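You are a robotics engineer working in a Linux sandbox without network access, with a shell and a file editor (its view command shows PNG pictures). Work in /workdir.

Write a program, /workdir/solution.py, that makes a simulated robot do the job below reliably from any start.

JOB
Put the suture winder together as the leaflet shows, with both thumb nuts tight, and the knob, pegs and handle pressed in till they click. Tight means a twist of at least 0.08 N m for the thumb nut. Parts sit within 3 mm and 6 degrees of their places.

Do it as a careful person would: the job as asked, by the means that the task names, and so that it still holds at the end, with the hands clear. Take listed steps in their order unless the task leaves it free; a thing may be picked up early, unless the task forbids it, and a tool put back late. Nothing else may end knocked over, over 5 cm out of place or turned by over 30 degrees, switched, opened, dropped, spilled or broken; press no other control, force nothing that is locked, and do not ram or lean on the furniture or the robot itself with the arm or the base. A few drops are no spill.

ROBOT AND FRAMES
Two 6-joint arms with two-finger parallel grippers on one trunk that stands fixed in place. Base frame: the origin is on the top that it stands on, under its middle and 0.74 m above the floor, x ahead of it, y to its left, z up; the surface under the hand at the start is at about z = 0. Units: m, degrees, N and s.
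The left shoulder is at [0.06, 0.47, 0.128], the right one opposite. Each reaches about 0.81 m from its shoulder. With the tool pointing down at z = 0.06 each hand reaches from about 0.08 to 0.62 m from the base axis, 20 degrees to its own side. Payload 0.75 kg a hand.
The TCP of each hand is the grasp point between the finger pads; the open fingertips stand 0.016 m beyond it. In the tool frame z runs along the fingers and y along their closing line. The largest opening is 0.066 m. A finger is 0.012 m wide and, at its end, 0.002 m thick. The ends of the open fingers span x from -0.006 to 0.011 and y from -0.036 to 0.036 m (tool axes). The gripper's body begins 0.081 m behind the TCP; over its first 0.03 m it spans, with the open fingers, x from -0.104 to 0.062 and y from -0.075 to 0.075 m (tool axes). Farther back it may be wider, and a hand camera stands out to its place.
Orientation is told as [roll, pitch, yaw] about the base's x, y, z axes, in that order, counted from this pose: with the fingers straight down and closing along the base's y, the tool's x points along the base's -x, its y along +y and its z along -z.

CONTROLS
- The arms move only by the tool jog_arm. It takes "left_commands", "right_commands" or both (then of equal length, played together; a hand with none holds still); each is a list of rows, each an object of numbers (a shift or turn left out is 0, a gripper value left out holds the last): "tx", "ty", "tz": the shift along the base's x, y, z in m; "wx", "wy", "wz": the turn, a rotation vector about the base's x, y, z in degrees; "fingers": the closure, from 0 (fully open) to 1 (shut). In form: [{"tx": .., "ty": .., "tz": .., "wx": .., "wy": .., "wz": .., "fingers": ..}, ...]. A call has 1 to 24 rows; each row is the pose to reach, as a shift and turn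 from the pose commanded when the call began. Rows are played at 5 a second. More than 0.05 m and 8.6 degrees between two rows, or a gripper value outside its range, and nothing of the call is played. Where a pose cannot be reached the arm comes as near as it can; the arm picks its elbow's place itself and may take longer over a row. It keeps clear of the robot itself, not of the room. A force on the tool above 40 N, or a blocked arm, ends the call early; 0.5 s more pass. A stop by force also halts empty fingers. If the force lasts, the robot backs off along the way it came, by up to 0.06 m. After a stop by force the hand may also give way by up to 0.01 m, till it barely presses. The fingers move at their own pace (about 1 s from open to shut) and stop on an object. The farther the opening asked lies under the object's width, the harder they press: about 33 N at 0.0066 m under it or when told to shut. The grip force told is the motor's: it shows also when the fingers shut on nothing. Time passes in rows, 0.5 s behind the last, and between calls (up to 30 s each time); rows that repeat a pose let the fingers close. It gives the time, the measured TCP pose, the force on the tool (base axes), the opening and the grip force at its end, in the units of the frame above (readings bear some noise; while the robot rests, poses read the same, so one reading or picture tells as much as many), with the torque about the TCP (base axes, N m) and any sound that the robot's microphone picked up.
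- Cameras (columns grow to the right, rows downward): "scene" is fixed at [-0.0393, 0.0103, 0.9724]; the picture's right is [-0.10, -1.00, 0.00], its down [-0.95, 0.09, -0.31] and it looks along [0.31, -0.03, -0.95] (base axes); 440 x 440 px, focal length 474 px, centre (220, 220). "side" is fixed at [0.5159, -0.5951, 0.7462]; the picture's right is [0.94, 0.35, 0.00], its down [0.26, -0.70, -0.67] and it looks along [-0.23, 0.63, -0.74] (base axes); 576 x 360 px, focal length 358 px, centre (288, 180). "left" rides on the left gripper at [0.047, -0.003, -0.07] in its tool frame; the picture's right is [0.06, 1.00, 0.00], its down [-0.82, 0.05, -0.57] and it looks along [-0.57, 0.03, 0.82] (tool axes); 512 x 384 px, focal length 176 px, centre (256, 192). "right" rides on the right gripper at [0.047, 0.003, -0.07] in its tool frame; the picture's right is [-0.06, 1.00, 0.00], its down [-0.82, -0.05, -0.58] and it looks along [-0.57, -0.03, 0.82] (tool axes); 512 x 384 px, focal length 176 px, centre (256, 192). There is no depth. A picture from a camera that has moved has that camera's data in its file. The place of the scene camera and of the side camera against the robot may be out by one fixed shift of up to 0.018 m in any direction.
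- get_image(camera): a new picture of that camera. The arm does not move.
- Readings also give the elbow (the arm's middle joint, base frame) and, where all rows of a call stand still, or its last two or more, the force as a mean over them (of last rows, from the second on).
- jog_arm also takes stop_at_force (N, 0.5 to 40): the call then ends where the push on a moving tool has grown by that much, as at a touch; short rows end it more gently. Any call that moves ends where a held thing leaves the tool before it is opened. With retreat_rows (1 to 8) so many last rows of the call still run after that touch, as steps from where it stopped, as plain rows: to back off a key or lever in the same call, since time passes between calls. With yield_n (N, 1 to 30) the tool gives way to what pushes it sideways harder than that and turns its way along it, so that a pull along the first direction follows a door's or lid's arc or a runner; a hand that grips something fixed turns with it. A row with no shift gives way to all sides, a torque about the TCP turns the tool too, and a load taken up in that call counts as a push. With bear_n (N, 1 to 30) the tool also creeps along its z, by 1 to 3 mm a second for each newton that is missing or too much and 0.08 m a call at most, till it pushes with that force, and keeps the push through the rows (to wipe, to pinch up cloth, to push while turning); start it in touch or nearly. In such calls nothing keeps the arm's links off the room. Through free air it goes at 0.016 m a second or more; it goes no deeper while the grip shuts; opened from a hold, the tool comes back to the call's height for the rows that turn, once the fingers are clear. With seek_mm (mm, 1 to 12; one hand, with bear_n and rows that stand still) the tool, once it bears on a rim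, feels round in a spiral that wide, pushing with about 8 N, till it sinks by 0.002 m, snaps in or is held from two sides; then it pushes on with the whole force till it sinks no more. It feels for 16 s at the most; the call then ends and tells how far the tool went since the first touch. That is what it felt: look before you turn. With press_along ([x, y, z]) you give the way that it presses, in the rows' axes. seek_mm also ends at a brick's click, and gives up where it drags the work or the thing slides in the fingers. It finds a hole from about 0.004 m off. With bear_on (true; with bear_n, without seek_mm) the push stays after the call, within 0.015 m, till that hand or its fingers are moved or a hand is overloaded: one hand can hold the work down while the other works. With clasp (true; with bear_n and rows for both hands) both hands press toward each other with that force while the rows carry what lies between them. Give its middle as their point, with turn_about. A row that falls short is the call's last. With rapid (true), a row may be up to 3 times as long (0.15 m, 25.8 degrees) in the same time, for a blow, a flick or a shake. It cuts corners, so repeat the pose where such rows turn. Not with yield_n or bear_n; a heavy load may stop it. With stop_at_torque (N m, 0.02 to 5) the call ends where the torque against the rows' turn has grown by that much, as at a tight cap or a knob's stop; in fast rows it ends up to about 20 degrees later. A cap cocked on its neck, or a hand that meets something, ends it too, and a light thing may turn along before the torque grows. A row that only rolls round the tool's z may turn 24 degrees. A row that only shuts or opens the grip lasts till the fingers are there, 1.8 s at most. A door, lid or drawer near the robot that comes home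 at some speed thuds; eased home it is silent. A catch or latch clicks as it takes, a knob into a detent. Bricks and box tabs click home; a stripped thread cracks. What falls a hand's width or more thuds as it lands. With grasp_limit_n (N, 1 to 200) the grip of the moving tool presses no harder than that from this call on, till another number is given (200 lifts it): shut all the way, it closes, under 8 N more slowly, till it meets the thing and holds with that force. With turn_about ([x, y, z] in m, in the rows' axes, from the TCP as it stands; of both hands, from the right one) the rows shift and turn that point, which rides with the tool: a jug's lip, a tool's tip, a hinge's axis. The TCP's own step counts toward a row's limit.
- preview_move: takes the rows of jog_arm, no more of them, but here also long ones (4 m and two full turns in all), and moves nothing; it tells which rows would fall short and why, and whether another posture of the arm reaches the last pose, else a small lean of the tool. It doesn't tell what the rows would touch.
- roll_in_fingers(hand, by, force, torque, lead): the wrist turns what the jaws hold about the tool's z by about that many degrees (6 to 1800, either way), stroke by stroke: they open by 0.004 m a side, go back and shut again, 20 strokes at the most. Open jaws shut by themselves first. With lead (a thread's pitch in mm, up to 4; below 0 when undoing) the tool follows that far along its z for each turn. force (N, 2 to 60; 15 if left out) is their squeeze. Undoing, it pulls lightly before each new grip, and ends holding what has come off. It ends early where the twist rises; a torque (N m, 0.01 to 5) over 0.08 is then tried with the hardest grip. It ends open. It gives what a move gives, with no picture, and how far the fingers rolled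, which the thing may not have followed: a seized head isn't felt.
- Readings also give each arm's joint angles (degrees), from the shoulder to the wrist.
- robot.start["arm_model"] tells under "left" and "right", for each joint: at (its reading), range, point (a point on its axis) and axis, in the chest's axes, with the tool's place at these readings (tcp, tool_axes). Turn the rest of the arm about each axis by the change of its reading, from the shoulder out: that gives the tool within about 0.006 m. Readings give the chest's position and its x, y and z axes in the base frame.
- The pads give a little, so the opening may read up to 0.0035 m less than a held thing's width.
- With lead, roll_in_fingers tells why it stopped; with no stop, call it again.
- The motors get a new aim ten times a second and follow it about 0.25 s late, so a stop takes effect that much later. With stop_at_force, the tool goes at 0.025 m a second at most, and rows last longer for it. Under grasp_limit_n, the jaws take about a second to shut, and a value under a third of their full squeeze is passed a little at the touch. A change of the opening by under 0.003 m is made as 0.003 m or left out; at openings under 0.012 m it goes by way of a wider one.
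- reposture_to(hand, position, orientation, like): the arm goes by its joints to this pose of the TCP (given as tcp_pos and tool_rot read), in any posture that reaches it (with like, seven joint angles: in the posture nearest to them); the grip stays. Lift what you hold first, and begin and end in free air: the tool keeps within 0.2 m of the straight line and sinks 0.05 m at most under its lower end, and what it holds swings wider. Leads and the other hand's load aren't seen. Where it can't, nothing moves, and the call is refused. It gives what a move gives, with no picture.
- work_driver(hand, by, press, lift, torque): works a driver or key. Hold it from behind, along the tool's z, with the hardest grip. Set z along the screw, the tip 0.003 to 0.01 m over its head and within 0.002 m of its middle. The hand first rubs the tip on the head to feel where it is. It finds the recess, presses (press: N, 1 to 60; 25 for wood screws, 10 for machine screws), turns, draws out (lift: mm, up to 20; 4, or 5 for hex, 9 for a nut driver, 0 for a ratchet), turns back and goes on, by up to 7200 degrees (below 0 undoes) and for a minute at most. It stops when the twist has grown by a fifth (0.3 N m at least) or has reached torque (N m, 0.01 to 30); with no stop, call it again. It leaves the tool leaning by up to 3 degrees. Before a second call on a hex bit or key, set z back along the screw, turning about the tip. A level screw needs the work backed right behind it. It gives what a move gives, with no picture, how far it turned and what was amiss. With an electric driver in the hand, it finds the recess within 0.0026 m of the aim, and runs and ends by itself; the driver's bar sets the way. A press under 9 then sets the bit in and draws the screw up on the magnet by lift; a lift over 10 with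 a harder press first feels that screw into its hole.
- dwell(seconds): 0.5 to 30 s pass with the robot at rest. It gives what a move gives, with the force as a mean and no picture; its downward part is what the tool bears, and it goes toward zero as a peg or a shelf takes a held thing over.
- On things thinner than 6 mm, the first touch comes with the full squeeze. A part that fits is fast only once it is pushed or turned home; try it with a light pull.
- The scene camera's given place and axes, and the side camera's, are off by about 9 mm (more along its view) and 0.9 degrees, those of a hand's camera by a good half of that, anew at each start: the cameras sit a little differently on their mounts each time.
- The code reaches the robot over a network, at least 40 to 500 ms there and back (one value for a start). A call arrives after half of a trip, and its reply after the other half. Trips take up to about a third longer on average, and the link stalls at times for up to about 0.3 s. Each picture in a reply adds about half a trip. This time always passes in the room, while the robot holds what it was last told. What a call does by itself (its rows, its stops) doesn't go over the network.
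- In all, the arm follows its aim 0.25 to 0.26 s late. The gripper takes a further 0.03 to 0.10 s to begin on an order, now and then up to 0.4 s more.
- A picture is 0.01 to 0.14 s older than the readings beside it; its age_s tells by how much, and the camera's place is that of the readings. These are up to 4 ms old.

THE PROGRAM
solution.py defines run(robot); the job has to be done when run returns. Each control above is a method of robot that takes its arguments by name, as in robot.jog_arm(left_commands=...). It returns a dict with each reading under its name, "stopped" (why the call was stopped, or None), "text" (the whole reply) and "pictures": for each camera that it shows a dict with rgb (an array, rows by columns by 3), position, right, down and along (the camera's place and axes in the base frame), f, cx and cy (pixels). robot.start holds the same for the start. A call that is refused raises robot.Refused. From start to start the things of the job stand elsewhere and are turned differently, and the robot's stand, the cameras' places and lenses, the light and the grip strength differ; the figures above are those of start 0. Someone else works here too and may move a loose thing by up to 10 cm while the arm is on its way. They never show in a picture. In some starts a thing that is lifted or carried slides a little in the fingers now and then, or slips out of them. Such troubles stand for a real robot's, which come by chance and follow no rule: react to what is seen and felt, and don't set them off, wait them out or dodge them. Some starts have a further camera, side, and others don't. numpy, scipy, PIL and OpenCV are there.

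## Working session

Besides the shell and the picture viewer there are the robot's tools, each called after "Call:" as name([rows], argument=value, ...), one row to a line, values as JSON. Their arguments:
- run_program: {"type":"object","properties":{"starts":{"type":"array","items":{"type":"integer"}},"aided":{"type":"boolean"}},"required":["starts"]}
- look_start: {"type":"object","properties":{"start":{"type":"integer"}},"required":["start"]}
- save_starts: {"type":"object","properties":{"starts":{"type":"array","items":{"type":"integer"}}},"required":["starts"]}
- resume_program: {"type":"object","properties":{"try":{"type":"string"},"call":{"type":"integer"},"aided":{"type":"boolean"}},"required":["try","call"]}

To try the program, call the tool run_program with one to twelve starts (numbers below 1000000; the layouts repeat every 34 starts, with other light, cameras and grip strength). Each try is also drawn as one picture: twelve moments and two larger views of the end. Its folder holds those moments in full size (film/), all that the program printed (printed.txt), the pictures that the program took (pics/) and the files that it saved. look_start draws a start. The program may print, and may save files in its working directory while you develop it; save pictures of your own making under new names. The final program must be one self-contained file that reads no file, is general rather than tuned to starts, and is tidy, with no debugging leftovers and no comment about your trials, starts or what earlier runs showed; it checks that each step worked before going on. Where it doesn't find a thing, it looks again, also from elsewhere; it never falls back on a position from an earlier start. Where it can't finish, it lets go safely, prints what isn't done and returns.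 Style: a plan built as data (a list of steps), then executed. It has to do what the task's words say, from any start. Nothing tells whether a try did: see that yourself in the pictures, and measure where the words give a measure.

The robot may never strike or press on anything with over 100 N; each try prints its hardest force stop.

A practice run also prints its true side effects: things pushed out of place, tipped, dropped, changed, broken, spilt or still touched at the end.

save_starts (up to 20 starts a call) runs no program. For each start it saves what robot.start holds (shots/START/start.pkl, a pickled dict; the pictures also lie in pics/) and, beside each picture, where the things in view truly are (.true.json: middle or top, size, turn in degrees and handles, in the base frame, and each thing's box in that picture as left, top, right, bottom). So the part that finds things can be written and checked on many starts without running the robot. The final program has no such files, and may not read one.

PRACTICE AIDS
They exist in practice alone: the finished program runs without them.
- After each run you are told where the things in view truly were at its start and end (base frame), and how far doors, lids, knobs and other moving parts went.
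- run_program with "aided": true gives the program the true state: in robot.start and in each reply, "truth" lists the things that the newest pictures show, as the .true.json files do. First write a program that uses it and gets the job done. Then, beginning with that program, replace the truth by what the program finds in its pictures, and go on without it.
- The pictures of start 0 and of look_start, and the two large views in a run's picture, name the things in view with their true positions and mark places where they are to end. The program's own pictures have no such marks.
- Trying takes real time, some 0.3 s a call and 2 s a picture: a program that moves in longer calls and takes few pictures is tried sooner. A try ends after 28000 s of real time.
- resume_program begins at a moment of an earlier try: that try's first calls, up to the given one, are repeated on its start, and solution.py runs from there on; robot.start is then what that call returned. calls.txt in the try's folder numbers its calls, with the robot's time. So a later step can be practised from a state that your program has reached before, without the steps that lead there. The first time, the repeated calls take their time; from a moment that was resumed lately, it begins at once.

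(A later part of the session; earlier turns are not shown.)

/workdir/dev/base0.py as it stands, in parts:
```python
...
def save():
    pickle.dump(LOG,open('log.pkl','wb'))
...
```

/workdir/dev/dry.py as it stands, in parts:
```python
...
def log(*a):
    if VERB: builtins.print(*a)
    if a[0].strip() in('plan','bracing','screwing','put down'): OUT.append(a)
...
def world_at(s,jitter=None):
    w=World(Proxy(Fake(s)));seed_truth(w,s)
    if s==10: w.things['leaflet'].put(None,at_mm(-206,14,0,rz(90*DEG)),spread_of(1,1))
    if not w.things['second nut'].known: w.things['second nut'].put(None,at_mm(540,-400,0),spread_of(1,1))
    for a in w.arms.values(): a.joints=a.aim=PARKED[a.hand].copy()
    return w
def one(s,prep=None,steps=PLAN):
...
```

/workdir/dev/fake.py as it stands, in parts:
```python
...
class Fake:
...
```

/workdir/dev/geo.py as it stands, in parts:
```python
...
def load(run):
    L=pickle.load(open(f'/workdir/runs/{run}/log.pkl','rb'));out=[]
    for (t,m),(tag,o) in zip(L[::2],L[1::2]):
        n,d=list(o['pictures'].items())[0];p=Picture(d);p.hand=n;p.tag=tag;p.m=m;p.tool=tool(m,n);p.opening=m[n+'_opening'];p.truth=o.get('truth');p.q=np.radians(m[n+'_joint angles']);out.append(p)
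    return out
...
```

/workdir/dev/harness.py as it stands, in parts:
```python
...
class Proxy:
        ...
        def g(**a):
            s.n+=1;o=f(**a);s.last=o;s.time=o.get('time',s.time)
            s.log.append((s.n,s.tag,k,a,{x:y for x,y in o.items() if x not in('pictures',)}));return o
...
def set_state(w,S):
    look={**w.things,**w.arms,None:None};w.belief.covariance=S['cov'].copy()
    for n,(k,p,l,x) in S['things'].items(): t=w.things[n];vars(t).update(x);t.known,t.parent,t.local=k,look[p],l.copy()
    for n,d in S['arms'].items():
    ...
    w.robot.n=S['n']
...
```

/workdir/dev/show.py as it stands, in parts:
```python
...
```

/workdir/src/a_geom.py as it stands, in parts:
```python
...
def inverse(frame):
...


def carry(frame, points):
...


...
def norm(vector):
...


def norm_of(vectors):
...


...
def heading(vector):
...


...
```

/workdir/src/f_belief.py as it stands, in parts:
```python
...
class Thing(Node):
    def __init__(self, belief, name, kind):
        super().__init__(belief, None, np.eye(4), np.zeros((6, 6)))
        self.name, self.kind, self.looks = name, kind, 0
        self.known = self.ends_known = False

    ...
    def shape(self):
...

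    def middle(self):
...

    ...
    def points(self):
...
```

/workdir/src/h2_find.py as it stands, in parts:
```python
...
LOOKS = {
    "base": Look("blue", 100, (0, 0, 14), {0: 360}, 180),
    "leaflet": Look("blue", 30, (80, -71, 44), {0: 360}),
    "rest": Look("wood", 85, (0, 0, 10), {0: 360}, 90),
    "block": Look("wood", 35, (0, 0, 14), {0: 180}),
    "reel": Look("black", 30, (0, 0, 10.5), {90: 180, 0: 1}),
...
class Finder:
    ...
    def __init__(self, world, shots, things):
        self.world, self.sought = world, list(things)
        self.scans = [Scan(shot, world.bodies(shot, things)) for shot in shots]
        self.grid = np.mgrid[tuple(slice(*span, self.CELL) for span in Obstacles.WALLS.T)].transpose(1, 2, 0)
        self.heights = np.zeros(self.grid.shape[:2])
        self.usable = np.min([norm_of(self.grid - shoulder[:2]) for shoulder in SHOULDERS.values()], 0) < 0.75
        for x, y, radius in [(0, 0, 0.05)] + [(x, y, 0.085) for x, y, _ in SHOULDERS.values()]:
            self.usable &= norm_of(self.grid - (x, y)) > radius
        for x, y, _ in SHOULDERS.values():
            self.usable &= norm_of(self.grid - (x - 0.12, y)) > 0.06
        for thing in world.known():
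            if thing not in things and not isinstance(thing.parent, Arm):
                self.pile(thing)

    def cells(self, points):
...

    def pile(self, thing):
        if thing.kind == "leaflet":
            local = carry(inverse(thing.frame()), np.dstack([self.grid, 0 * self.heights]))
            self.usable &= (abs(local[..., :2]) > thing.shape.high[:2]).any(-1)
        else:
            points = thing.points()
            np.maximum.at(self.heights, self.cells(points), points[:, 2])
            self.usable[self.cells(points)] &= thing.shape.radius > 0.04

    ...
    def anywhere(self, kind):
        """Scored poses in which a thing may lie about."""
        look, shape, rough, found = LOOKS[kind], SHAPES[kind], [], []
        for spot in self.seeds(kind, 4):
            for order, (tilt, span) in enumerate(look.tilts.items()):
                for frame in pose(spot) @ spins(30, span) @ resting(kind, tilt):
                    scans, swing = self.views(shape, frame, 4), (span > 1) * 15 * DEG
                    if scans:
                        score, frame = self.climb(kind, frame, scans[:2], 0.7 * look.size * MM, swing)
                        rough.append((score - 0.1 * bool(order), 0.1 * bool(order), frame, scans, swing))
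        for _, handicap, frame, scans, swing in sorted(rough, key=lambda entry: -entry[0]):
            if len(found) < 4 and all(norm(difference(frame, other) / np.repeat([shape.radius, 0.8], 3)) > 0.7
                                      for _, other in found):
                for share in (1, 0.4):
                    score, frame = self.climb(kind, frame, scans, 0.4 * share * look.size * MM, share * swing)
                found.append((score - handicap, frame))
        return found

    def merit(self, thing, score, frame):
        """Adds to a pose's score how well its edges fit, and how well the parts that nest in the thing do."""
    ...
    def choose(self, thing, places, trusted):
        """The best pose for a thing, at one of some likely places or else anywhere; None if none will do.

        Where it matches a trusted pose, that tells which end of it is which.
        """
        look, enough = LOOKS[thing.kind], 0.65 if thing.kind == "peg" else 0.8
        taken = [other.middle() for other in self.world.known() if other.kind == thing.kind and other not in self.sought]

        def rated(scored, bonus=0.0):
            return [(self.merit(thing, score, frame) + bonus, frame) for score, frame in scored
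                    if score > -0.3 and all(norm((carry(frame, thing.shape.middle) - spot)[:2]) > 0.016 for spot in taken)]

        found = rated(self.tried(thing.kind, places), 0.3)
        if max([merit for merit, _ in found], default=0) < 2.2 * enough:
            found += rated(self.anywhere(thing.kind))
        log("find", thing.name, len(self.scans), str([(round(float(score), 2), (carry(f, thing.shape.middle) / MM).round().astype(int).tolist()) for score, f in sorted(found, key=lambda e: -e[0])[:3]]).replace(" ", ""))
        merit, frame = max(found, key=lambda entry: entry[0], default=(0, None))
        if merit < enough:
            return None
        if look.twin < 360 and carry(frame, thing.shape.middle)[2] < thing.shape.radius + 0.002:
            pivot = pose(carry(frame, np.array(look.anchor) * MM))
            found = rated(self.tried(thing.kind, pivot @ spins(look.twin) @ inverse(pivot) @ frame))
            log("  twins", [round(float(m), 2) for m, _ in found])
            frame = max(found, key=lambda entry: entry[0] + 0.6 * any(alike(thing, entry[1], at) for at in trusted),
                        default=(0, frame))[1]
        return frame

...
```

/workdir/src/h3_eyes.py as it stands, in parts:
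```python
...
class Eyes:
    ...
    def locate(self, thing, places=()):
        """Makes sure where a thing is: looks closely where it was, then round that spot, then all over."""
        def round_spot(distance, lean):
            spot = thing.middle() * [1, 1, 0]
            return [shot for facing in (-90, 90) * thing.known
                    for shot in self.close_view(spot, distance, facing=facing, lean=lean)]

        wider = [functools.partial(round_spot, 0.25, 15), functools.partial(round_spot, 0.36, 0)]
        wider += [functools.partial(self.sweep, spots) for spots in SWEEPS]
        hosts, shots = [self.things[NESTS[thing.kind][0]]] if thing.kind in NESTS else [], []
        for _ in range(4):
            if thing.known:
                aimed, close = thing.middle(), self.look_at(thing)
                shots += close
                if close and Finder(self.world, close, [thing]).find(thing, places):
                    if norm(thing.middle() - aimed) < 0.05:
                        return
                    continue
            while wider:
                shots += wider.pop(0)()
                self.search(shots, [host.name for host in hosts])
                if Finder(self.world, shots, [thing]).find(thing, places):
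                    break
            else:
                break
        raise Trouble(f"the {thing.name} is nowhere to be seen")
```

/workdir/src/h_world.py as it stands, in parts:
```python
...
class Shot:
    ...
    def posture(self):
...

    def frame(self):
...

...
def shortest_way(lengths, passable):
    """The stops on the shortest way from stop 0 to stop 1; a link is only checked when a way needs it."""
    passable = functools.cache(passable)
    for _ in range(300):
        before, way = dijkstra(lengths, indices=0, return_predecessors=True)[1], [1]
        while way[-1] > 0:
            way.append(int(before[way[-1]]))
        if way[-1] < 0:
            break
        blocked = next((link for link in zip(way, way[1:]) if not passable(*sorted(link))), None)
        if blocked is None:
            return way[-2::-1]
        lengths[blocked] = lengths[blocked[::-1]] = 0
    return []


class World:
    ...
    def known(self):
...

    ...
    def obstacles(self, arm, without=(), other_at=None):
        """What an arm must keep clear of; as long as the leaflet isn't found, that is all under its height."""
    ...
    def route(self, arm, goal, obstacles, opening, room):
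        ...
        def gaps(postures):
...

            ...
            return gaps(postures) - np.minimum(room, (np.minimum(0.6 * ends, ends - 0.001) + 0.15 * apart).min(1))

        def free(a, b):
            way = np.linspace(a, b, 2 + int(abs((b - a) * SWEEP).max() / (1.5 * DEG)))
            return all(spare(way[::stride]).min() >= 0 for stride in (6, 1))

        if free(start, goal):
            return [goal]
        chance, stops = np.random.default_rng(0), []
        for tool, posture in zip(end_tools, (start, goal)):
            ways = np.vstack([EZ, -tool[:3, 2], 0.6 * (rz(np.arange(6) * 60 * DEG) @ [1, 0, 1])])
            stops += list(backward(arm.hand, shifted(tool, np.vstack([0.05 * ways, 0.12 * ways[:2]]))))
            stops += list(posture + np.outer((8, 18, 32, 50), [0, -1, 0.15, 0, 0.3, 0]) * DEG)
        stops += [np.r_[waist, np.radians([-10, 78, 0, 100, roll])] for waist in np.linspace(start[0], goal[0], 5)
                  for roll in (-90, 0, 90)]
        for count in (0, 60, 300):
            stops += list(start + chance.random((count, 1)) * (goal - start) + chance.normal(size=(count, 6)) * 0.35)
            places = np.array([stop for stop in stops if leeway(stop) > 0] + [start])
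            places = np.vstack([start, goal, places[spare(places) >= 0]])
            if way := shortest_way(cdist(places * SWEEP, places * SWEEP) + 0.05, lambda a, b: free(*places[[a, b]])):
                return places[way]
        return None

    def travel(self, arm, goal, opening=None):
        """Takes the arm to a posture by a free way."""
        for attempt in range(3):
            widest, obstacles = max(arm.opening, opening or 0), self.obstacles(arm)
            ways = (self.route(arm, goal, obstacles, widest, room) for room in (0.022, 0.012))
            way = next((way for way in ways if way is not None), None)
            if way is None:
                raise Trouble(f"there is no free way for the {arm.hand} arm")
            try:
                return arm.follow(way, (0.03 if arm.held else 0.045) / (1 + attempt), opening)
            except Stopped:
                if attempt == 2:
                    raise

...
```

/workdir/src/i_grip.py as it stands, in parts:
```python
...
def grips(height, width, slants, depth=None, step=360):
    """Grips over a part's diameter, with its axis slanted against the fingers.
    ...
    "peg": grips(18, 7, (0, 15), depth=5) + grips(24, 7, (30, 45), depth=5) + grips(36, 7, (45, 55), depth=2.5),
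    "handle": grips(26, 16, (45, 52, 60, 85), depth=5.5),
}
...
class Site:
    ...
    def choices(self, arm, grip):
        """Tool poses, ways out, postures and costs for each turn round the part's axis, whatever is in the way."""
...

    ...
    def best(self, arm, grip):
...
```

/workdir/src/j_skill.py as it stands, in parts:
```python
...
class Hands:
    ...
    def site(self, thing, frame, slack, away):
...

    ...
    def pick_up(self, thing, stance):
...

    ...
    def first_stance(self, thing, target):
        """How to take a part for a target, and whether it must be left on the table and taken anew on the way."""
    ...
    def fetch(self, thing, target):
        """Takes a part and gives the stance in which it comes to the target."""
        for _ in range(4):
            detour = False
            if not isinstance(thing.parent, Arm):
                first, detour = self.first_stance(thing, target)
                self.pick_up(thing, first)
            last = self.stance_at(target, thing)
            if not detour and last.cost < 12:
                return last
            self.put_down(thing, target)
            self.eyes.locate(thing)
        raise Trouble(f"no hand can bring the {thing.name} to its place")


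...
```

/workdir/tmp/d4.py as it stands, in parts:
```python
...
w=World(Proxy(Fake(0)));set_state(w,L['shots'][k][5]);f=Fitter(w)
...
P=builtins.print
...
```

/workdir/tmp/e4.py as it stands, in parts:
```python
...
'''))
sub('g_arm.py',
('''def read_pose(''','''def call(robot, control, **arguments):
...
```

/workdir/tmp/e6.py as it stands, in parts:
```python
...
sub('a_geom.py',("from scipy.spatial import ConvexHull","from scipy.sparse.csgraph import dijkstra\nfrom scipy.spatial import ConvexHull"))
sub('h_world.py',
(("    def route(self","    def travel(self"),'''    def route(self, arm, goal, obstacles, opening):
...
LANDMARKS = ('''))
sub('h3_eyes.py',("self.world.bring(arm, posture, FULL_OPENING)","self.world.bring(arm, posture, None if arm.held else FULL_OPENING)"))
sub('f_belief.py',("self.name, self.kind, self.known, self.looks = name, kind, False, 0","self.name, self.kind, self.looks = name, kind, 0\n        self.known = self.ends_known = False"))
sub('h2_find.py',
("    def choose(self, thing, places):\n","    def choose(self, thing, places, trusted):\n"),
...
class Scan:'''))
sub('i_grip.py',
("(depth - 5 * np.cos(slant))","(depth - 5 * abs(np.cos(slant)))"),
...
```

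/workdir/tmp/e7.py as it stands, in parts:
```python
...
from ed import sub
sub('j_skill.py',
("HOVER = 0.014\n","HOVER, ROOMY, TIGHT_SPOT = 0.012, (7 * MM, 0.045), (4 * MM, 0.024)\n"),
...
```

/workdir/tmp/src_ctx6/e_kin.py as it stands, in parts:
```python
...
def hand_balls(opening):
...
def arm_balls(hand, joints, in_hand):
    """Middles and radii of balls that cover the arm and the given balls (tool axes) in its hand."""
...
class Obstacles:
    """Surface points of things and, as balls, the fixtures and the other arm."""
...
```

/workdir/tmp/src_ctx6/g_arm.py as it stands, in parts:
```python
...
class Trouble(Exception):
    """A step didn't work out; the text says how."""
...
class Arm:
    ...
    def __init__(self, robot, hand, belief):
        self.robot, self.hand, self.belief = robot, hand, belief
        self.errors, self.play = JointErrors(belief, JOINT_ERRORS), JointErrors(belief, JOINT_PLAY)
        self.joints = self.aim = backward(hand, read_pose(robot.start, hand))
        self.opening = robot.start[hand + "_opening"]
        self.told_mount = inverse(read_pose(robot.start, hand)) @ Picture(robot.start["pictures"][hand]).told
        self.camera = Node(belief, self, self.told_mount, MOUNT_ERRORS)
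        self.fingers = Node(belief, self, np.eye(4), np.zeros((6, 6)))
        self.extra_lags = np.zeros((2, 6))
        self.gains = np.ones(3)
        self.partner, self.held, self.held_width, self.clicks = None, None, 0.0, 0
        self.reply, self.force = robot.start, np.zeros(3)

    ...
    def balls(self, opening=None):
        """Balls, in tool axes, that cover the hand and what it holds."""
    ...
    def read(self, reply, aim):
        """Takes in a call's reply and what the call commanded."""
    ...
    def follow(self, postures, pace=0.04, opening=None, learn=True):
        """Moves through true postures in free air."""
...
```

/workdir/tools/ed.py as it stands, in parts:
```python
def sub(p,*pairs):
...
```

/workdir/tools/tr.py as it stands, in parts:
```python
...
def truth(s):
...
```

```bash
cd /workdir; python3 dev/show.py 030_start26 '108:first peg:60,108:first peg:192:a' 2>&1 | tail -3; cp tmp/a.png tmp/b.png; python3 dev/show.py 030_start0 '102:first peg:60,102:first peg:192:a' 2>&1 | tail -3; python3 -c "
from PIL import Image
a,b=Image.open('tmp/a.png'),Image.open('tmp/b.png');c=Image.new('RGB',(a.width+b.width,a.height));c.paste(a,(0,0));c.paste(b,(a.width,0));c.save('tmp/a.png')"
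```

```text
(no output)
```

View /workdir/tmp/a.png

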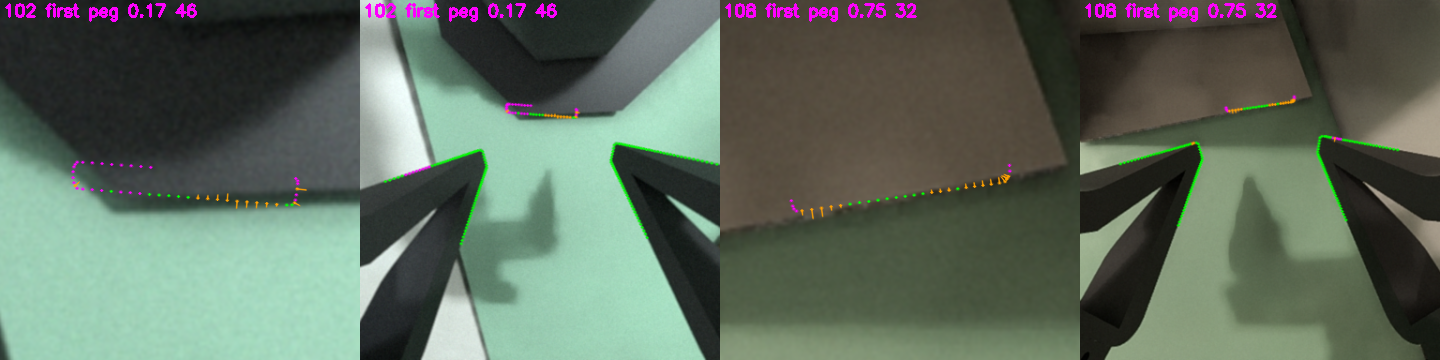

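```bash
cd /workdir; export OMP_NUM_THREADS=1 OPENBLAS_NUM_THREADS=1; cat >> tmp/d4.py <<'EOF'
def why(site,arm,grip,w,n=4):
    tools,aways,postures,costs=site.choices(arm,grip);balls,ob=hand_balls(grip.width+2*site.slack),site.obstacles[arm];out=[]
    for k in np.argsort(costs)[:n]:
        if np.isinf(costs[k]): break
        m,r=arm_balls(arm.hand,postures[k],balls);fi=r<.011
        far=ob.gaps(m[:,~fi],r[~fi]);shut=carry(tools[k],hand_balls(grip.width)[fi[:len(balls)],:3])
        near=ob.gaps(np.stack([shut,*m[:2,fi]]),r[fi])
        j=far.argmin();best=(9,)
        for t in w.known():
            if t.kind==site.kind: continue
            d=cKDTree(t.points()).query(m[j,~fi])[0]-r[~fi]
            if d.min()<best[0]: best=(d.min(),t.name,d.argmin())
        mast=(cdist(m[j],Obstacles.FIXTURES[:,:3])-Obstacles.FIXTURES[:,3]-r[:,None])
        i=np.unravel_index(mast.argmin(),mast.shape)
        out.append('c%.1f az%.0f far%s near%s %s%.0f#%d mast %.0f ball %s'%(costs[k],heading(-tools[k][:3,2])/DEG,(far/MM).round().astype(int),(near/MM).round(1),best[1],best[0]/MM,best[2],mast.min()/MM,(m[j,i[0]]/MM).round()))
    return out
if len(sys.argv)>4:
  for a in f.arms[1:]:
    for i in map(int,sys.argv[4:]):
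        for l in why(tg,a,GRIPS[t.kind][i],w,12): P('  ',a.hand,i,l)
EOF
python3 tmp/d4.py 030_start7 89 handle 3 4 5 | cut -c1-250 | tail -36
```

```text
   right 3 c0.7 az-33 far[ 7  9 11 13] near[-1.1 -0.9 -0. ] knob4#118 mast 45 ball [103.  18.  51.]
   right 3 c0.7 az-163 far[-74 -73 -71 -69] near[6.3 6.  6. ] second nut40#27 mast -74 ball [-3.  4. 78.]
   right 3 c0.7 az-23 far[-14 -11  -5   0] near[-0.3 -0.3  1.1] knob-14#118 mast 46 ball [105.  16.  51.]
   right 3 c0.7 az-153 far[-64 -63 -62 -60] near[4.9 4.3 4.3] second nut38#27 mast -64 ball [  2. -16.  78.]
   right 3 c0.7 az-43 far[14 19 20 20] near[-1.  -1.   0.1] second nut10#3 mast 44 ball [114. -11.  95.]
   right 3 c0.8 az-173 far[-76 -75 -73 -70] near[7.9 8.1 8.1] second nut43#27 mast -76 ball [-2. -3. 78.]
   right 3 c0.8 az-13 far[-14 -11  -5   0] near[-0.6  1.4  2.2] knob-14#112 mast 47 ball [106.  14.  51.]
   right 3 c0.8 az-143 far[-47 -47 -51 -51] near[4.3 2.5 2.4] second nut51#11 mast -51 ball [ 12.   6. 143.]
   right 3 c0.8 az-53 far[14 19 20 20] near[-0.8 -0.6 -0. ] second nut11#3 mast 37 ball [108. -11.  95.]
   right 3 c0.8 az177 far[-61 -61 -59 -58] near[ 9.4  9.9 10. ] second nut44#27 mast -61 ball [-5. 18. 78.]
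   right 3 c0.8 az-3 far[-1  2  5  9] near[-0.3 -0.2  0.7] knob-2#112 mast 49 ball [108.  13.  51.]
   right 3 c0.8 az-133 far[-53 -53 -59 -60] near[3.4 2.  1.9] second nut48#11 mast -60 ball [  4.   1. 143.]
   right 4 c0.7 az-33 far[14 20 20 20] near[-0.6  0.1  0.7] second nut10#59 mast 45 ball [103.  18.  51.]
   right 4 c0.7 az-163 far[-71 -67 -68 -69] near[6.4 6.1 6.1] second nut41#43 mast -71 ball [  1.   5. 142.]
   right 4 c0.7 az-23 far[15 20 20 20] near[-0.   0.   2.1] second nut11#59 mast 46 ball [105.  16.  51.]
   right 4 c0.7 az-153 far[-61 -60 -61 -61] near[5.  4.4 4.4] second nut38#43 mast -61 ball [  7. -14. 142.]
   right 4 c0.7 az-43 far[14 20 20 20] near[-0.3 -0.4 -0.1] second nut10#59 mast 41 ball [111.  -8.  99.]
   right 4 c0.8 az-173 far[-73 -68 -70 -70] near[8.  8.1 8.1] second nut43#35 mast -73 ball [  3.  -2. 142.]
   right 4 c0.8 az-13 far[17 20 20 20] near[0.1 1.4 5. ] second nut14#27 mast 47 ball [106.  14.  51.]
   right 4 c0.8 az-143 far[-42 -46 -47 -46] near[4.4 2.5 2.5] second nut46#51 mast -47 ball [ 16.   8. 140.]
   right 4 c0.8 az-53 far[14 20 20 20] near[-0.7 -0.5 -0.2] second nut10#59 mast 35 ball [105.  -7.  99.]
   right 4 c0.8 az177 far[-59 -61 -62 -62] near[ 9.5  9.9 10.1] second nut54#43 mast -62 ball [-28.  -1. 230.]
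   right 4 c0.8 az-133 far[-49 -54 -57 -54] near[3.1 2.  2. ] second nut43#51 mast -57 ball [  7.   4. 140.]
   right 4 c0.8 az-3 far[ 4  8 14 20] near[-0.3  0.   2. ] first nut1#153 mast 49 ball [108.  13.  51.]
   right 5 c1.0 az-33 far[11 16 20 20] near[-0.6 -0.3  0.9] second nut8#59 mast 45 ball [103.  18.  51.]
   right 5 c1.0 az-163 far[-66 -66 -68 -66] near[6.4 6.1 6. ] crank wheel51#59 mast -68 ball [ -8.   2. 142.]
   right 5 c1.0 az-23 far[12 17 20 20] near[-0.3 -0.   1.5] second nut9#59 mast 46 ball [105.  16.  51.]
   right 5 c1.0 az-153 far[-57 -57 -58 -57] near[5.  4.5 4.3] second nut48#51 mast -58 ball [ -3. -19. 142.]
   right 5 c1.0 az-43 far[12 16 20 20] near[-1.  -0.5 -0.2] second nut8#59 mast 44 ball [103.  16.  56.]
   right 5 c1.0 az-173 far[-67 -67 -69 -67] near[8.  8.2 8.1] crank wheel52#59 mast -69 ball [ -7.  -3. 142.]
   right 5 c1.0 az-143 far[-55 -51 -50 -55] near[4.4 2.7 2.5] crank wheel35#59 mast -55 ball [  9.   3. 114.]
   right 5 c1.0 az-13 far[10 17 19 20] near[-0.7  1.2  2.6] winding wheel10#153 mast 47 ball [106.  14.  51.]
   right 5 c1.0 az-53 far[12 16 20 20] near[-1.1 -1.   0. ] second nut9#59 mast 38 ball [109. -12.  96.]
   right 5 c1.0 az177 far[-54 -55 -56 -55] near[ 9.5 10.1 10. ] crank wheel53#59 mast -56 ball [ 11.  17. 170.]
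   right 5 c1.1 az-133 far[-60 -55 -58 -60] near[3.6 2.2 1.9] crank wheel33#59 mast -60 ball [  1.  -2. 114.]
   right 5 c1.1 az-3 far[ 0  1  5 11] near[-0.2 -0.2  1.4] first nut-2#153 mast 49 ball [108.  13.  51.]
```

```bash
cd /workdir; export OMP_NUM_THREADS=1 OPENBLAS_NUM_THREADS=1; cat > tmp/q.py <<'EOF'
exec(open('/workdir/dev/dry.py').read())
L=pickle.load(open(f'/workdir/runs/030_start26/log.pkl','rb'))
w=World(Proxy(Fake(0)));set_state(w,L['shots'][109][5])
P=builtins.print
P(carry(inverse(w.things['leaflet'].frame()),w.things['first peg'].middle())/MM,w.things['leaflet'].shape.high/MM,w.things['leaflet'].shape.low/MM)
for s in range(34):
    w=world_at(s);Lf=inverse(w.things['leaflet'].frame())
    d=[(round(float((abs(carry(Lf,t.middle())[:2])-w.things['leaflet'].shape.high[:2]).max()/MM)),t.name) for t in w.known() if t.kind!='leaflet']
    e=[(round(min(norm((t.middle()-sh)[:2]) for sh in SHOULDERS.values())/MM),t.name) for t in w.known() if t.kind!='leaflet']
    P(s,min(d),min(e),end='; ')
EOF
python3 tmp/q.py | cut -c1-2000; grep -n "isn't where" -B6 runs/030_start{14,23,26,11}/dev.txt | cut -c1-170
```

```text
[207.62  48.6    2.93] [210.  96. 265.] [-210.    -95.84    0.  ]
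0 (122, 'reel') (183, 'crank wheel'); 1 (136, 'base') (256, 'first nut'); 2 (111, 'reel') (180, 'roller'); 3 (88, 'winding wheel') (202, 'first nut'); 4 (94, 'winding wheel') (233, 'first nut'); 5 (32, 'second nut') (241, 'first nut'); 6 (54, 'first nut') (235, 'crank wheel'); 7 (90, 'roller') (237, 'axle'); 8 (43, 'roller') (268, 'block'); 9 (105, 'reel') (276, 'block'); 10 (98, 'winding wheel') (169, 'winding wheel'); 11 (73, 'winding wheel') (187, 'crank wheel'); 12 (83, 'winding wheel') (313, 'axle'); 13 (74, 'winding wheel') (227, 'first nut'); 14 (98, 'winding wheel') (155, 'handle'); 15 (83, 'handle') (299, 'first nut'); 16 (39, 'first nut') (148, 'crank wheel'); 17 (40, 'roller') (218, 'crank wheel'); 18 (62, 'handle') (309, 'block'); 19 (51, 'handle') (173, 'second nut'); 20 (43, 'handle') (179, 'first nut'); 21 (98, 'crank wheel') (205, 'handle'); 22 (72, 'first nut') (274, 'second nut'); 23 (58, 'winding wheel') (241, 'handle'); 24 (39, 'first nut') (185, 'crank wheel'); 25 (74, 'winding wheel') (247, 'handle'); 26 (41, 'second nut') (310, 'knob'); 27 (76, 'winding wheel') (242, 'second nut'); 28 (61, 'crank wheel') (254, 'handle'); 29 (83, 'winding wheel') (220, 'handle'); 30 (129, 'base') (199, 'crank wheel'); 31 (97, 'crank wheel') (172, 'first nut'); 32 (43, 'first nut') (264, 'crank wheel'); 33 (40, 'first nut') (287, 'block'); 
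runs/030_start14/dev.txt-223-Done: tighten the first nut.
runs/030_start14/dev.txt-224-== mount second nut call 361 shot 78 t 634 real 460
runs/030_start14/dev.txt-225-find second nut 1 [(1.7,[313,-195,6]),(1.44,[313,-196,6]),(1.14,[315,-195,11])]
runs/030_start14/dev.txt-226-   seated? [-46.09 171.94] 0.04
runs/030_start14/dev.txt-227-   plan 0.56 right 
runs/030_start14/dev.txt-228-   reach ((0.21), (0.26)) ['base', 'block']
runs/030_start14/dev.txt:229:Mishap with the second nut: the second nut isn't where it was seen.
--
runs/030_start23/dev.txt-242-find second nut 1 [(1.6,[211,-27,6]),(1.15,[210,-29,11]),(1.1,[211,-28,11])]
runs/030_start23/dev.txt-243-find second nut 1 [(1.65,[212,-27,6]),(1.52,[211,-27,6]),(0.74,[213,-30,11])]
runs/030_start23/dev.txt-244-   seated? [-46.21 239.83] 0.3
runs/030_start23/dev.txt-245-   plan 0.51 left 
runs/030_start23/dev.txt-246-   reach ((0.57), (0.53)) []
runs/030_start23/dev.txt-247-   reach ((0.47), (0.52)) []
runs/030_start23/dev.txt:248:Mishap with the second nut: the second nut isn't where it was seen.
--
runs/030_start26/dev.txt-180-Done: mount the crank wheel.
runs/030_start26/dev.txt-181-== mount first nut call 287 shot 74 t 480 real 386
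runs/030_start26/dev.txt-182-find first nut 1 [(2.23,[431,-249,6])]
runs/030_start26/dev.txt-183-   seated? [-46.2 231.6] 0.19
runs/030_start26/dev.txt-184-   plan 0.93 right 
runs/030_start26/dev.txt-185-   reach ((0.0), (0.0)) ['base', 'block']
runs/030_start26/dev.txt:186:Mishap with the first nut: the first nut isn't where it was seen.
--
runs/030_start11/dev.txt-118-Done: mount the roller.
runs/030_start11/dev.txt-119-== mount winding wheel call 187 shot 48 t 350 real 290
runs/030_start11/dev.txt-120-find winding wheel 1 [(2.27,[468,-263,14])]
runs/030_start11/dev.txt-121-   seated? [-17.72 325.41] 72.31
runs/030_start11/dev.txt-122-   plan 0.38 right 
runs/030_start11/dev.txt-123-   reach ((0.02), (0.04)) []
runs/030_start11/dev.txt:124:Mishap with the winding wheel: the winding wheel isn't where it was seen.
```

```bash
cd /workdir; cat tools/ed.py; cat > tmp/e.py <<'EOF'
exec(open('/workdir/tools/ed.py').read())
sub('h2_find.py',
('''        for x, y, radius in [(0, 0, 0.05)] + [(x, y, 0.085) for x, y, _ in SHOULDERS.values()]:
            self.usable &= norm_of(self.grid - (x, y)) > radius
        for x, y, _ in SHOULDERS.values():
            self.usable &= norm_of(self.grid - (x - 0.12, y)) > 0.06
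''','''        self.usable &= norm_of(self.grid) > 0.065
        for (x, y, _), (back, radius) in itertools.product(SHOULDERS.values(), ((0, 0.12), (0.13, 0.09))):
            self.usable &= norm_of(self.grid - (x - back, y)) > radius
'''),
('(abs(local[..., :2]) > thing.shape.high[:2]).any(-1)','(abs(local[..., :2]) > thing.shape.high[:2] + 0.01).any(-1)'),
('''                found.append((score - handicap, frame))
        return found
''','''                found.append((score - handicap, frame))
        return [(score, frame) for score, frame in found
                if shape.radius > 0.04 or self.usable[self.cells(carry(frame, shape.middle))]]
'''),
('''        Where it matches a trusted pose, that tells which end of it is which.
        """
        look, enough = LOOKS[thing.kind], 0.65 if thing.kind == "peg" else 0.8
''','''        Where it matches a trusted pose, that tells which end of it is which. A spot where the hand has more than
        once come away empty counts for less.
        """
        look, (enough, plenty) = LOOKS[thing.kind], (0.65, 0.75) if thing.kind == "peg" else (0.8, 1.75)
'''),
('''            return [(self.merit(thing, score, frame) + bonus, frame) for score, frame in scored
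                    if score > -0.3 and all(norm((carry(frame, thing.shape.middle) - spot)[:2]) > 0.016 for spot in taken)]
''','''            return [(self.merit(thing, score, frame) + bonus - 0.6 * max(near(frame, thing.letdowns) - 1, 0), frame)
                    for score, frame in scored if score > -0.3 and not near(frame, taken)]
'''),
('''        def rated(scored, bonus=0.0):''','''        def near(frame, spots):
            return sum(norm((carry(frame, thing.shape.middle) - spot)[:2]) < 0.016 for spot in spots)

        def rated(scored, bonus=0.0):'''),
('< 2.2 * enough:','< plenty:'),
)
sub('f_belief.py',('self.name, self.kind, self.looks = name, kind, 0','self.name, self.kind, self.looks, self.letdowns = name, kind, 0, []'))
sub('h3_eyes.py',('''        raise Trouble(f"the {thing.name} is nowhere to be seen")''','''        thing.letdowns.clear()
        raise Trouble(f"the {thing.name} is nowhere to be seen")'''))
sub('j_skill.py',
('''                first, detour = self.first_stance(thing, target)
                self.pick_up(thing, first)
''','''                thing.letdowns.append(thing.middle())
                first, detour = self.first_stance(thing, target)
                self.pick_up(thing, first)
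                thing.letdowns.clear()
'''))
sub('i_grip.py',('''grips(26, 16, (45, 52, 60, 85), depth=5.5),''','''grips(26, 16, (45, 52, 60, 85), depth=5.5) + grips(33, 16, (45, 52, 60), depth=5.5),'''))
EOF
python3 tmp/e.py; export OMP_NUM_THREADS=1 OPENBLAS_NUM_THREADS=1; python3 tmp/d4.py 030_start7 89 handle | cut -c1-250 | tail -4; python3 dev/dry.py 7 10 | cut -c1-600
```

```text
def sub(p,*pairs):
    p='/workdir/src/'+p if not p.startswith('/') else p
    s=open(p).read()
    for a,b in pairs:
        if isinstance(a,tuple): i=s.index(a[0]);j=s.index(a[1],i) if a[1] else len(s);s=s[:i]+b+s[j:]
        else:
            assert a in s,(p,a);s=s.replace(a,b)
    open(p,'w').write(s)
   left src [inf inf inf inf inf inf inf inf inf inf inf inf inf inf] bound [inf inf inf inf inf inf inf inf inf inf inf inf inf inf]
   left tgt [ inf  inf  inf  inf  inf  inf  inf  inf  inf  inf 2.52 1.15 1.77 2.83] bound [2.45 1.25 0.95 0.73 0.73 0.96 1.25 2.51 1.24 0.95 0.73 0.73 0.95 1.25]
   right src [1.44 1.32 1.48 1.95  inf 1.82 1.28 1.28 1.3  1.46 1.94  inf 1.81 1.27] bound [0.2  0.51 0.68 0.87 0.85 0.67 0.5  0.2  0.5  0.68 0.86 0.84 0.66 0.5 ]
   right tgt [ inf  inf  inf  inf  inf  inf  inf  inf  inf  inf  inf 1.05 1.6   inf] bound [2.45 1.25 0.96 0.73 0.73 0.96 1.25 2.49 1.25 0.95 0.73 0.73 0.96 1.25]
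 7 rer:l0.5 axa:l2.9 knk:l1.4 ror:l1.2 wiw:r0.4 crw:r0.2 fin:r0.6 fin:l0.5 sen:r0.4 sen:l0.6 hah:r3.2 fip:r0.4 sep:r0.4 14s
10 rer:r1.2 axa:r5.6D,l0.9 knk:r1.7 ror:r0.9 wiw:l1.2 crw:l1.4 fin:l0.6 fin:r0.5 sen:l1.1,r0.4FAIL ('Mishap with the second nut: there is no free way for the left arm.',)[21s] sen:r0.5 hah:l7.3D,r2.4[27s] fip:l0.4 sep:l0.6 69s
```

```bash
cd /workdir; export OMP_NUM_THREADS=1 OPENBLAS_NUM_THREADS=1; ls shots/10/pics; cat > tmp/q.py <<'EOF'
exec(open('/workdir/dev/dry.py').read())
P=builtins.print
w=world_at(10)
for t in w.known(): P(t.name,(t.middle()/MM).round(),round(heading(t.frame()[:3,0])/DEG))
for t in truth(10): P(t['name'],t['centre'])
ims=[cv2.resize(cv2.imread(p),None,fx=1.3,fy=1.3) for p in sorted(glob.glob('/workdir/shots/10/pics/*scene.png')+glob.glob('/workdir/shots/10/pics/*side.png'))]
H=max(i.shape[0] for i in ims);cv2.imwrite('/workdir/tmp/a.png',np.hstack([np.pad(i,((0,H-i.shape[0]),(0,0),(0,0))) for i in ims]))
EOF
sed -i '1i import glob' tmp/q.py; python3 tmp/q.py | cut -c1-200
```

```text
000_left.json
000_left.png
000_left.true.json
000_right.json
000_right.png
000_right.true.json
000_scene.json
000_scene.png
000_scene.true.json
000_side.json
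000_side.png
000_side.true.json
base [274.  14.  40.] -77
leaflet [-206.   14.  132.] 90
rest [  39. -224.   17.] 84
block [110. 174.   9.] 101
reel [   0. -220.   55.] 84
axle [  86. -255.   22.] 84
knob [  93. -181.   22.] 84
roller [ 286. -249.   10.] -129
winding wheel [-22. 322.  14.] 101
crank wheel [148. 313.  14.] -32
first nut [-10. 191.   6.] -175
second nut [-246.  353.    6.] 87
handle [  7. 124.   8.] 4
first peg [110. 174.  38.] 101
second peg [119. 130.  38.] 101
winder base [0.274, 0.014, 0.04]
yellow line reel [0.0, -0.22, 0.055]
reel axle [0.086, -0.255, 0.022]
guide roller [0.286, -0.249, 0.01]
winding wheel [-0.022, 0.322, 0.014]
crank wheel [0.148, 0.313, 0.014]
axle knob [0.093, -0.181, 0.022]
thumb nut [-0.01, 0.191, 0.006]
thumb nut [-0.246, 0.353, 0.006]
crank handle [0.007, 0.124, 0.008]
peg block [0.11, 0.174, 0.009]
spool rest [0.039, -0.224, 0.017]
```

View /workdir/tmp/a.png

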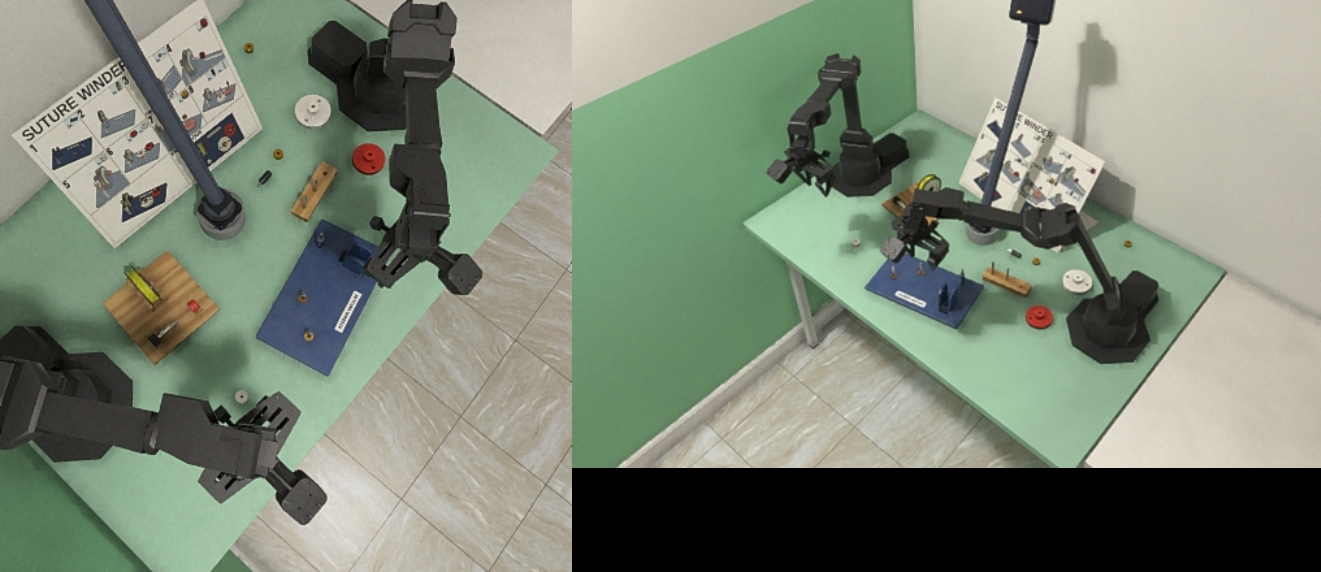

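```bash
cd /workdir; cat > tmp/e.py <<'EOF'
exec(open('/workdir/tools/ed.py').read())
sub('g_arm.py',('''        self.gains = np.ones(3)
''','''        self.gains, self.trail = np.ones(3), []
'''))
sub('h_world.py',
('chance, stops = np.random.default_rng(0), []','chance, stops = np.random.default_rng(len(arm.trail)), arm.trail[-30:]'),
('''            try:
                return arm.follow(way,''','''            arm.trail += list(way)
            try:
                return arm.follow(way,'''))
EOF
python3 tmp/e.py; export OMP_NUM_THREADS=1 OPENBLAS_NUM_THREADS=1; python3 dev/dry.py 10 16| cut -c1-600
```

```text
10 rer:r1.2 axa:r5.6D,l0.9 knk:r1.7 ror:r0.9 wiw:l1.2 crw:l1.4 fin:l0.6 ('Skipping a view: there is no free way for the left arm.',) ('no close view of', 'first nut') fin:r0.5 sen:l1.1FAIL ('Mishap with the second nut: there is no free way for the left arm.',)[32s] sen:r0.5 hah:l7.3D,r2.4[28s] fip:l0.4 sep:l0.6 90s
16 rer:l0.2 axa:l1.5 knk:l5.1D,r1.7 ror:l0.8 wiw:r0.3 crw:r1.0 fin:r0.5 fin:r0.5 sen:r0.5 sen:r0.5 hah:r5.9D,r2.3[28s] fip:r0.5 sep:r0.6 50s
```

```bash
cd /workdir; cat > tmp/e.py <<'EOF'
exec(open('/workdir/tools/ed.py').read())
sub('h_world.py',
('''        stops += [np.r_[waist, np.radians([-10, 78, 0, 100, roll])] for waist in np.linspace(start[0], goal[0], 5)
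                  for roll in (-90, 0, 90)]
''','''        stops += [np.r_[waist, np.radians([-8, elbow, 0, wrist, roll])] for waist in np.linspace(start[0], goal[0], 5)
                  for elbow, wrist in ((78, 100), (55, 118)) for roll in (-90, 0, 90)]
'''))
EOF
python3 tmp/e.py; export OMP_NUM_THREADS=1 OPENBLAS_NUM_THREADS=1; python3 dev/dry.py 10 14| cut -c1-600
```

```text
10 rer:r1.2 axa:r5.6D,l0.9 knk:r1.7 ror:r0.9 wiw:l1.2 crw:l1.4 fin:l0.6 ('Skipping a view: there is no free way for the left arm.',) ('no close view of', 'first nut') fin:r0.5 sen:l1.1FAIL ('Mishap with the second nut: there is no free way for the left arm.',)[35s] sen:r0.5 hah:l7.3D,r2.4[35s] fip:l0.4 sep:l0.6 102s
14 rer:l0.7 axa:l4.8D,r1.4 knk:l1.5 ror:l1.7 wiw:r0.2 crw:r0.9 fin:r0.4 fin:r0.5 sen:r0.6 sen:r0.7 hah:r3.1 fip:r0.3 sep:r0.3 20s
```

```bash
cd /workdir; export OMP_NUM_THREADS=1 OPENBLAS_NUM_THREADS=1; cat > tmp/q.py <<'EOF'
exec(open('/workdir/dev/dry.py').read())
P=builtins.print
_r=World.route
def route(self,arm,goal,ob,opening,room):
    r=_r(self,arm,goal,ob,opening,room)
    if r is None and room<.02:
        b=arm.balls(opening);g=lambda q:ob.gaps(*arm_balls(arm.hand,np.atleast_2d(q),b),far=.03)/MM
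        P('FAIL',arm.hand,(arm.posture()/DEG).round(),(goal/DEG).round(),g(arm.posture()),g(goal),arm.held and arm.held.name)
        for el,wr in ((78,100),(55,118)):
            for roll in(-90,0,90): P('   ',el,roll,g(np.radians([[wa,-8,el,0,wr,roll] for wa in range(-165,1,15)])).round())
        raise SystemExit
    return r
World.route=route
def prep(w,f):
    for a,n,o in PLAN[:6]: f.fix(w.things[n])
one(10,prep,PLAN[6:])
EOF
python3 tmp/q.py | cut -c1-200
```

```text
FAIL left [-150.    4.  121.  -18.   57.  103.] [-65.  42.  53.  -0.  70.   2.] [30.] [10.17] second nut
    78 -90 [ 30.  30.  30.  30.  30.  30.  30.  30.  30.  30.  30. -64.]
    78 0 [-3. 30. 30. 30. 12. 10. 30. 30. 30. 30. 30. 30.]
    78 90 [30. 30. 30. 30. 30. 30. 30. 30. 30. 30. 30. 30.]
    55 -90 [ 30.  30.  30.  30.  30.  30.  30.  30.  30.  30.  30. -64.]
    55 0 [30. 30. 30. 30. 30. 30. 30. 30. 30. 30. 30. 30.]
    55 90 [30. 30. 30. 30. 30. 30. 30. 30. 30. 30. 30. 30.]
```

```bash
cd /workdir; export OMP_NUM_THREADS=1 OPENBLAS_NUM_THREADS=1; python3 - <<'EOF'
s=open('/workdir/tmp/q.py').read()
s=s.replace("        raise SystemExit","""        for a,b_ in((arm.posture(),'s'),(goal,'g')):
            P(b_,g(a+np.outer(np.arange(0,30,2),[0,-1,.15,0,.3,0])*DEG).round())
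            for wa in (a[0],):
                for tuck in ([-8,78,0,100,90],[-8,55,0,118,90],[-8,55,0,118,0]):
                    P('    ',g(np.linspace(a,np.r_[wa,np.radians(tuck)],20)).round())
        raise SystemExit""")
open('/workdir/tmp/q.py','w').write(s)
EOF
python3 tmp/q.py | cut -c1-200 | tail -8
```

```text
s [ 30.  30.  30.  30.  30.  30.  30.  30.  30.  30.  20.   0. -19. -39. -57.]
     [30. 30. 29. 29. 28. 27. 22. 19. 18. 18. 19. 23. 30. 30. 30. 30. 30. 30. 30. 30.]
     [30. 29. 27. 26. 26. 20. 16. 16. 17. 30. 30. 30. 30. 30. 30. 30. 30. 30. 30. 30.]
     [ 30.  29.  28.  26.  26.  -3. -26. -41. -50. -50. -43. -28.  -4.  28.  30.  30.  30.  30.  30.  30.]
g [10. 28. 30. 30. 30. 30. 30. 30. 30. 30. 30. 30. 30. 30. 30.]
     [10. 28. 30. 30. 30. 30. 30. 30. 30. 30. 30. 30. 30. 30. 30. 30. 30. 30. 30. 30.]
     [10. 30. 30. 30. 30. 30. 30. 30. 30. 30. 30. 30. 30. 30. 30. 30. 30. 30. 30. 30.]
     [10. 30. 30. 30. 30. 30. 30. 30. 30. 30. 30. 30. 30. 30. 30. 30. 30. 30. 30. 30.]
```

```bash
cd /workdir; cat > tmp/e.py <<'EOF'
exec(open('/workdir/tools/ed.py').read())
sub('h_world.py',
('for _ in range(300):','for _ in range(1200):'),
('''        blocked = next((link for link in zip(way, way[1:]) if not passable(*sorted(link))), None)
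        if blocked is None:
            return way[-2::-1]
        lengths[blocked] = lengths[blocked[::-1]] = 0
''','''        blocked = [link for link in zip(way, way[1:]) if not passable(*sorted(link))]
        if not blocked:
            return way[-2::-1]
        for link in blocked:
            lengths[link] = lengths[link[::-1]] = 0
'''))
EOF
python3 tmp/e.py; export OMP_NUM_THREADS=1 OPENBLAS_NUM_THREADS=1; python3 dev/dry.py 10 19| cut -c1-600
```

```text
10 rer:r1.2 axa:r5.6D,l0.9 knk:r1.7 ror:r0.9 wiw:l1.2 crw:l1.4 fin:l0.6 fin:r0.5 sen:l1.1 sen:r0.5 hah:l7.3D,r2.4[31s] fip:l0.4 sep:l0.6 60s
19 rer:l0.2 axa:l1.3 knk:l4.7D,r1.5 ror:l0.5 wiw:r0.2 crw:r0.2 fin:r0.7 fin:r0.6 sen:r1.1 sen:r0.5 hah:r8.3D,r2.5[32s] fip:r0.3 sep:r0.4 50s
```

```bash
cd /workdir; grep -n -i "stop\|limit" runs/030_start9/calls.txt | cut -c1-220 | head; sed -n 190,222p runs/030_start7/dev.txt | cut -c1-150; grep -n -B22 "squarely" runs/030_start17/dev.txt | cut -c1-150
```

```text
== tighten first nut call 286 shot 71 t 520 real 375
   screwing 0.53 left -160.0 160.0 0.12
   gauge True 5.93 (array([ 30.97, -36.35,  59.21]), 100.0)
   gauge True 5.87 (array([ 30.98, -36.34,  59.21]), 100.0)
   closed 20.5 32.5
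   stroke 5.02 None
   closed 20.5 33.3
   stroke 4.16 None
   closed 20.5 32.7
   stroke 3.31 None
   closed 20.5 32.7
   stroke 2.45 None
   closed 20.7 32.8
   stroke 1.6 None
   closed 20.5 33.3
   stroke 0.75 None
   closed 20.1 33.2
   stroke -0.11 None
   closed 20.5 32.6
   firm 0.05 0.65 [-0.4  2.8 -2.1] 0.0
   firm 0.0 0.35 [-1.3  5.3 -2.9] 0.0
   firm 0.08 0.67 [-0.5  4.6 -2.8] 0.0
   firm 0.01 0.47 [-2.7  4.  -3.3] 0.0
   firm 0.03 0.78 [-0.3  3.5 -2.3] 0.0
   stroke -0.43 False
   closed 0.0 24.4
Mishap with the first nut: the fingers didn't shut squarely on the first nut.
find base 1 [(1.85,[231,12,40])]
  twins [1.55, 1.01]
== mount first nut call 357 shot 74 t 656 real 443
find first nut 1 [(1.74,[209,50,58]),(1.7,[211,51,51]),(0.93,[211,51,56])]
   seated? [5.82 2.53] 0.06
   screwing 0.52 left -160.0 160.0 0.11
255-   closed 20.8 30.6
256-   stroke 5.85 None
257-   closed 20.8 29.8
258-   stroke 4.99 None
259-   closed 20.8 29.6
260-   stroke 4.14 None
261-   closed 20.3 30.2
262-   stroke 3.28 None
263-   closed 20.5 30.1
264-   stroke 2.43 None
265-   closed 20.5 30.0
266-   stroke 1.57 None
267-   closed 20.8 30.0
268-   stroke 0.72 None
269-   closed 20.8 30.0
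270-   firm 0.04 0.2 [-6.6 -9.4 -3.4] 0.0
271-   firm 0.01 0.59 [2.  3.7 0.8] 0.0
272-   firm 0.02 0.23 [-4.6 -6.9 -2.3] 0.0
273-   firm 0.03 0.33 [6.6 9.4 3. ] 0.0
274-   firm 0.05 0.68 [1.1 1.4 0. ] 0.0
275-   stroke 0.39 False
276-   closed 0.0 20.9
277:Mishap with the second nut: the fingers didn't shut squarely on the second nut.
```

```bash
cd /workdir; cat dev/calls.py; grep -n -B25 -A12 "sticks" runs/030_start15/dev.txt | cut -c1-170
```

```text
# usage: calls.py run first last [hand]
exec(open('/workdir/dev/lib.py').read())
L=pickle.load(open(f'/workdir/runs/{sys.argv[1]}/log.pkl','rb'));a,b=int(sys.argv[2]),int(sys.argv[3])
for n,tag,k,args,o in L['calls']:
    if a<=n<=b:
        hs=[h for h in SIDES if h+'_commands' in args or args.get('hand')==h]
        if k=='get_image': print(n,'image',args['camera']);continue
        for h in hs:
            R=args.get(h+'_commands',[{}]);r=R[-1]
            print(n,k[:4],h[0],len(R),(np.array([r.get(x,0) for x in ROW_KEYS])/[MM,MM,MM,1,1,1]).round(1),r.get('fingers','') and round(r['fingers'],2),'->',(np.array(o[h+'_tcp_pos'])/MM).round(1),np.round(o[h+'_tool_rot'],0),'F',np.round(o[h+'_force'],0),'op%.1f'%(o[h+'_opening']/MM),'t%.0f'%o['time'],o.get('heard',''),(o['stopped'] or '')[:70])
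106-   press 4 0 short -0.3 off 1.5 F [-11.   8.   0.] op 22.7 
107-   press 8 0 short -0.6 off 1.3 F [-20.  15.   2.] op 22.7 
108-   press 12 2 short -1.7 off 0.8 F [-23.  15.   1.] op 22.7 
109-   seated? [1.21 1.  ] 0.94
110-Done: mount the knob.
111-== mount roller call 185 shot 46 t 321 real 286
112-find roller 1 [(2.01,[146,-35,10])]
113-   seated? [-51.44 329.88] 0.15
114-   plan 0.83 left 
115-   shifted base ((0.55), (0.76)) [ 1.21 -0.9  -0.47  0.11  0.36 -0.38]
116-   reach 0.84 ['base']
117-   reach ((0.74), (0.74)) ['base']
118-   closed 22.2 33.2
119-   in hand ((0.75), (0.75)) [ 2.24 -0.06 -0.12  0.1  -0.05 -0.02] ['base']
120-   in hand 0.82 [ 2.73 -0.04 -0.49  0.16  0.61 -0.07] ['base']
121-   in hand 0.82 [ 2.86 -0.04 -0.66  0.18  0.79 -0.08] ['base']
122-   feed short 27.2 off 1.9 F [ 2. -0.  9.] op 22.2 
123-   feed short 27.1 off 0.6 F [ 12. -13.   3.] op 22.2 
124-   feed short 27.6 off 1.0 F [-6.  4.  6.] op 22.2 
125-   feed short 27.5 off 0.9 F [-8.  8.  2.] op 22.2 
126-   feed short 27.1 off 1.1 F [ 5. -4. 13.] op 22.2 
127-   >> time: 379.9 | the left tool went since the first touch: [0.0006, 0.0011, -0.0095] | stopped in row 2 (left hand): it sank and bears again, or is held from two s
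128-   seek short 17.5 off 1.8 F [ 2. -2. -1.] op 22.4 
129-   shifted roller ((0.36), (0.66)) [ 0.17 -0.45 -1.61 11.64  0.67  0.81]
130-   in hand ((0.36), (0.66)) [ 5.41  0.02 -3.79 -0.06 16.26  0.51] ['base']
131:Mishap with the roller: the roller sticks.
132-   in hand ((0.44), (0.44)) [ 5.42  0.02 -3.79 -0.06 16.25  0.51] ['base', 'block']
133-   in hand ((0.43), (0.44)) [ 5.42  0.02 -3.79 -0.06 16.25  0.51] ['base', 'block']
134-   feed short 26.8 off 1.4 F [1. 0. 9.] op 22.2 
135-   feed short 26.9 off 1.9 F [ 5. -4. 13.] op 22.2 
136-   feed short 27.1 off 2.1 F [ 3. -5.  9.] op 22.2 
137-   feed short 27.1 off 1.6 F [ 9. -9. 11.] op 22.2 
138-   >> time: 408.8 | the left tool went since the first touch: [0.0008, 0.004, -0.0259] | stopped in row 2 (left hand): it sank and bears again, or is held from two si
139-   seek short 0.9 off 3.0 F [-4.  4. -2.] op 22.6 
140-   in hand ((0.52), (0.53)) [ 5.61  0.01 -4.14  0.26 17.05 -0.1 ] ['base']
141-   feed short 0.5 off 3.1 F [-0.  5. 14.] op 22.6 
142-   seated? [1.83 1.34] 0.38
143-   seated? [1.83 1.34] 0.38
```

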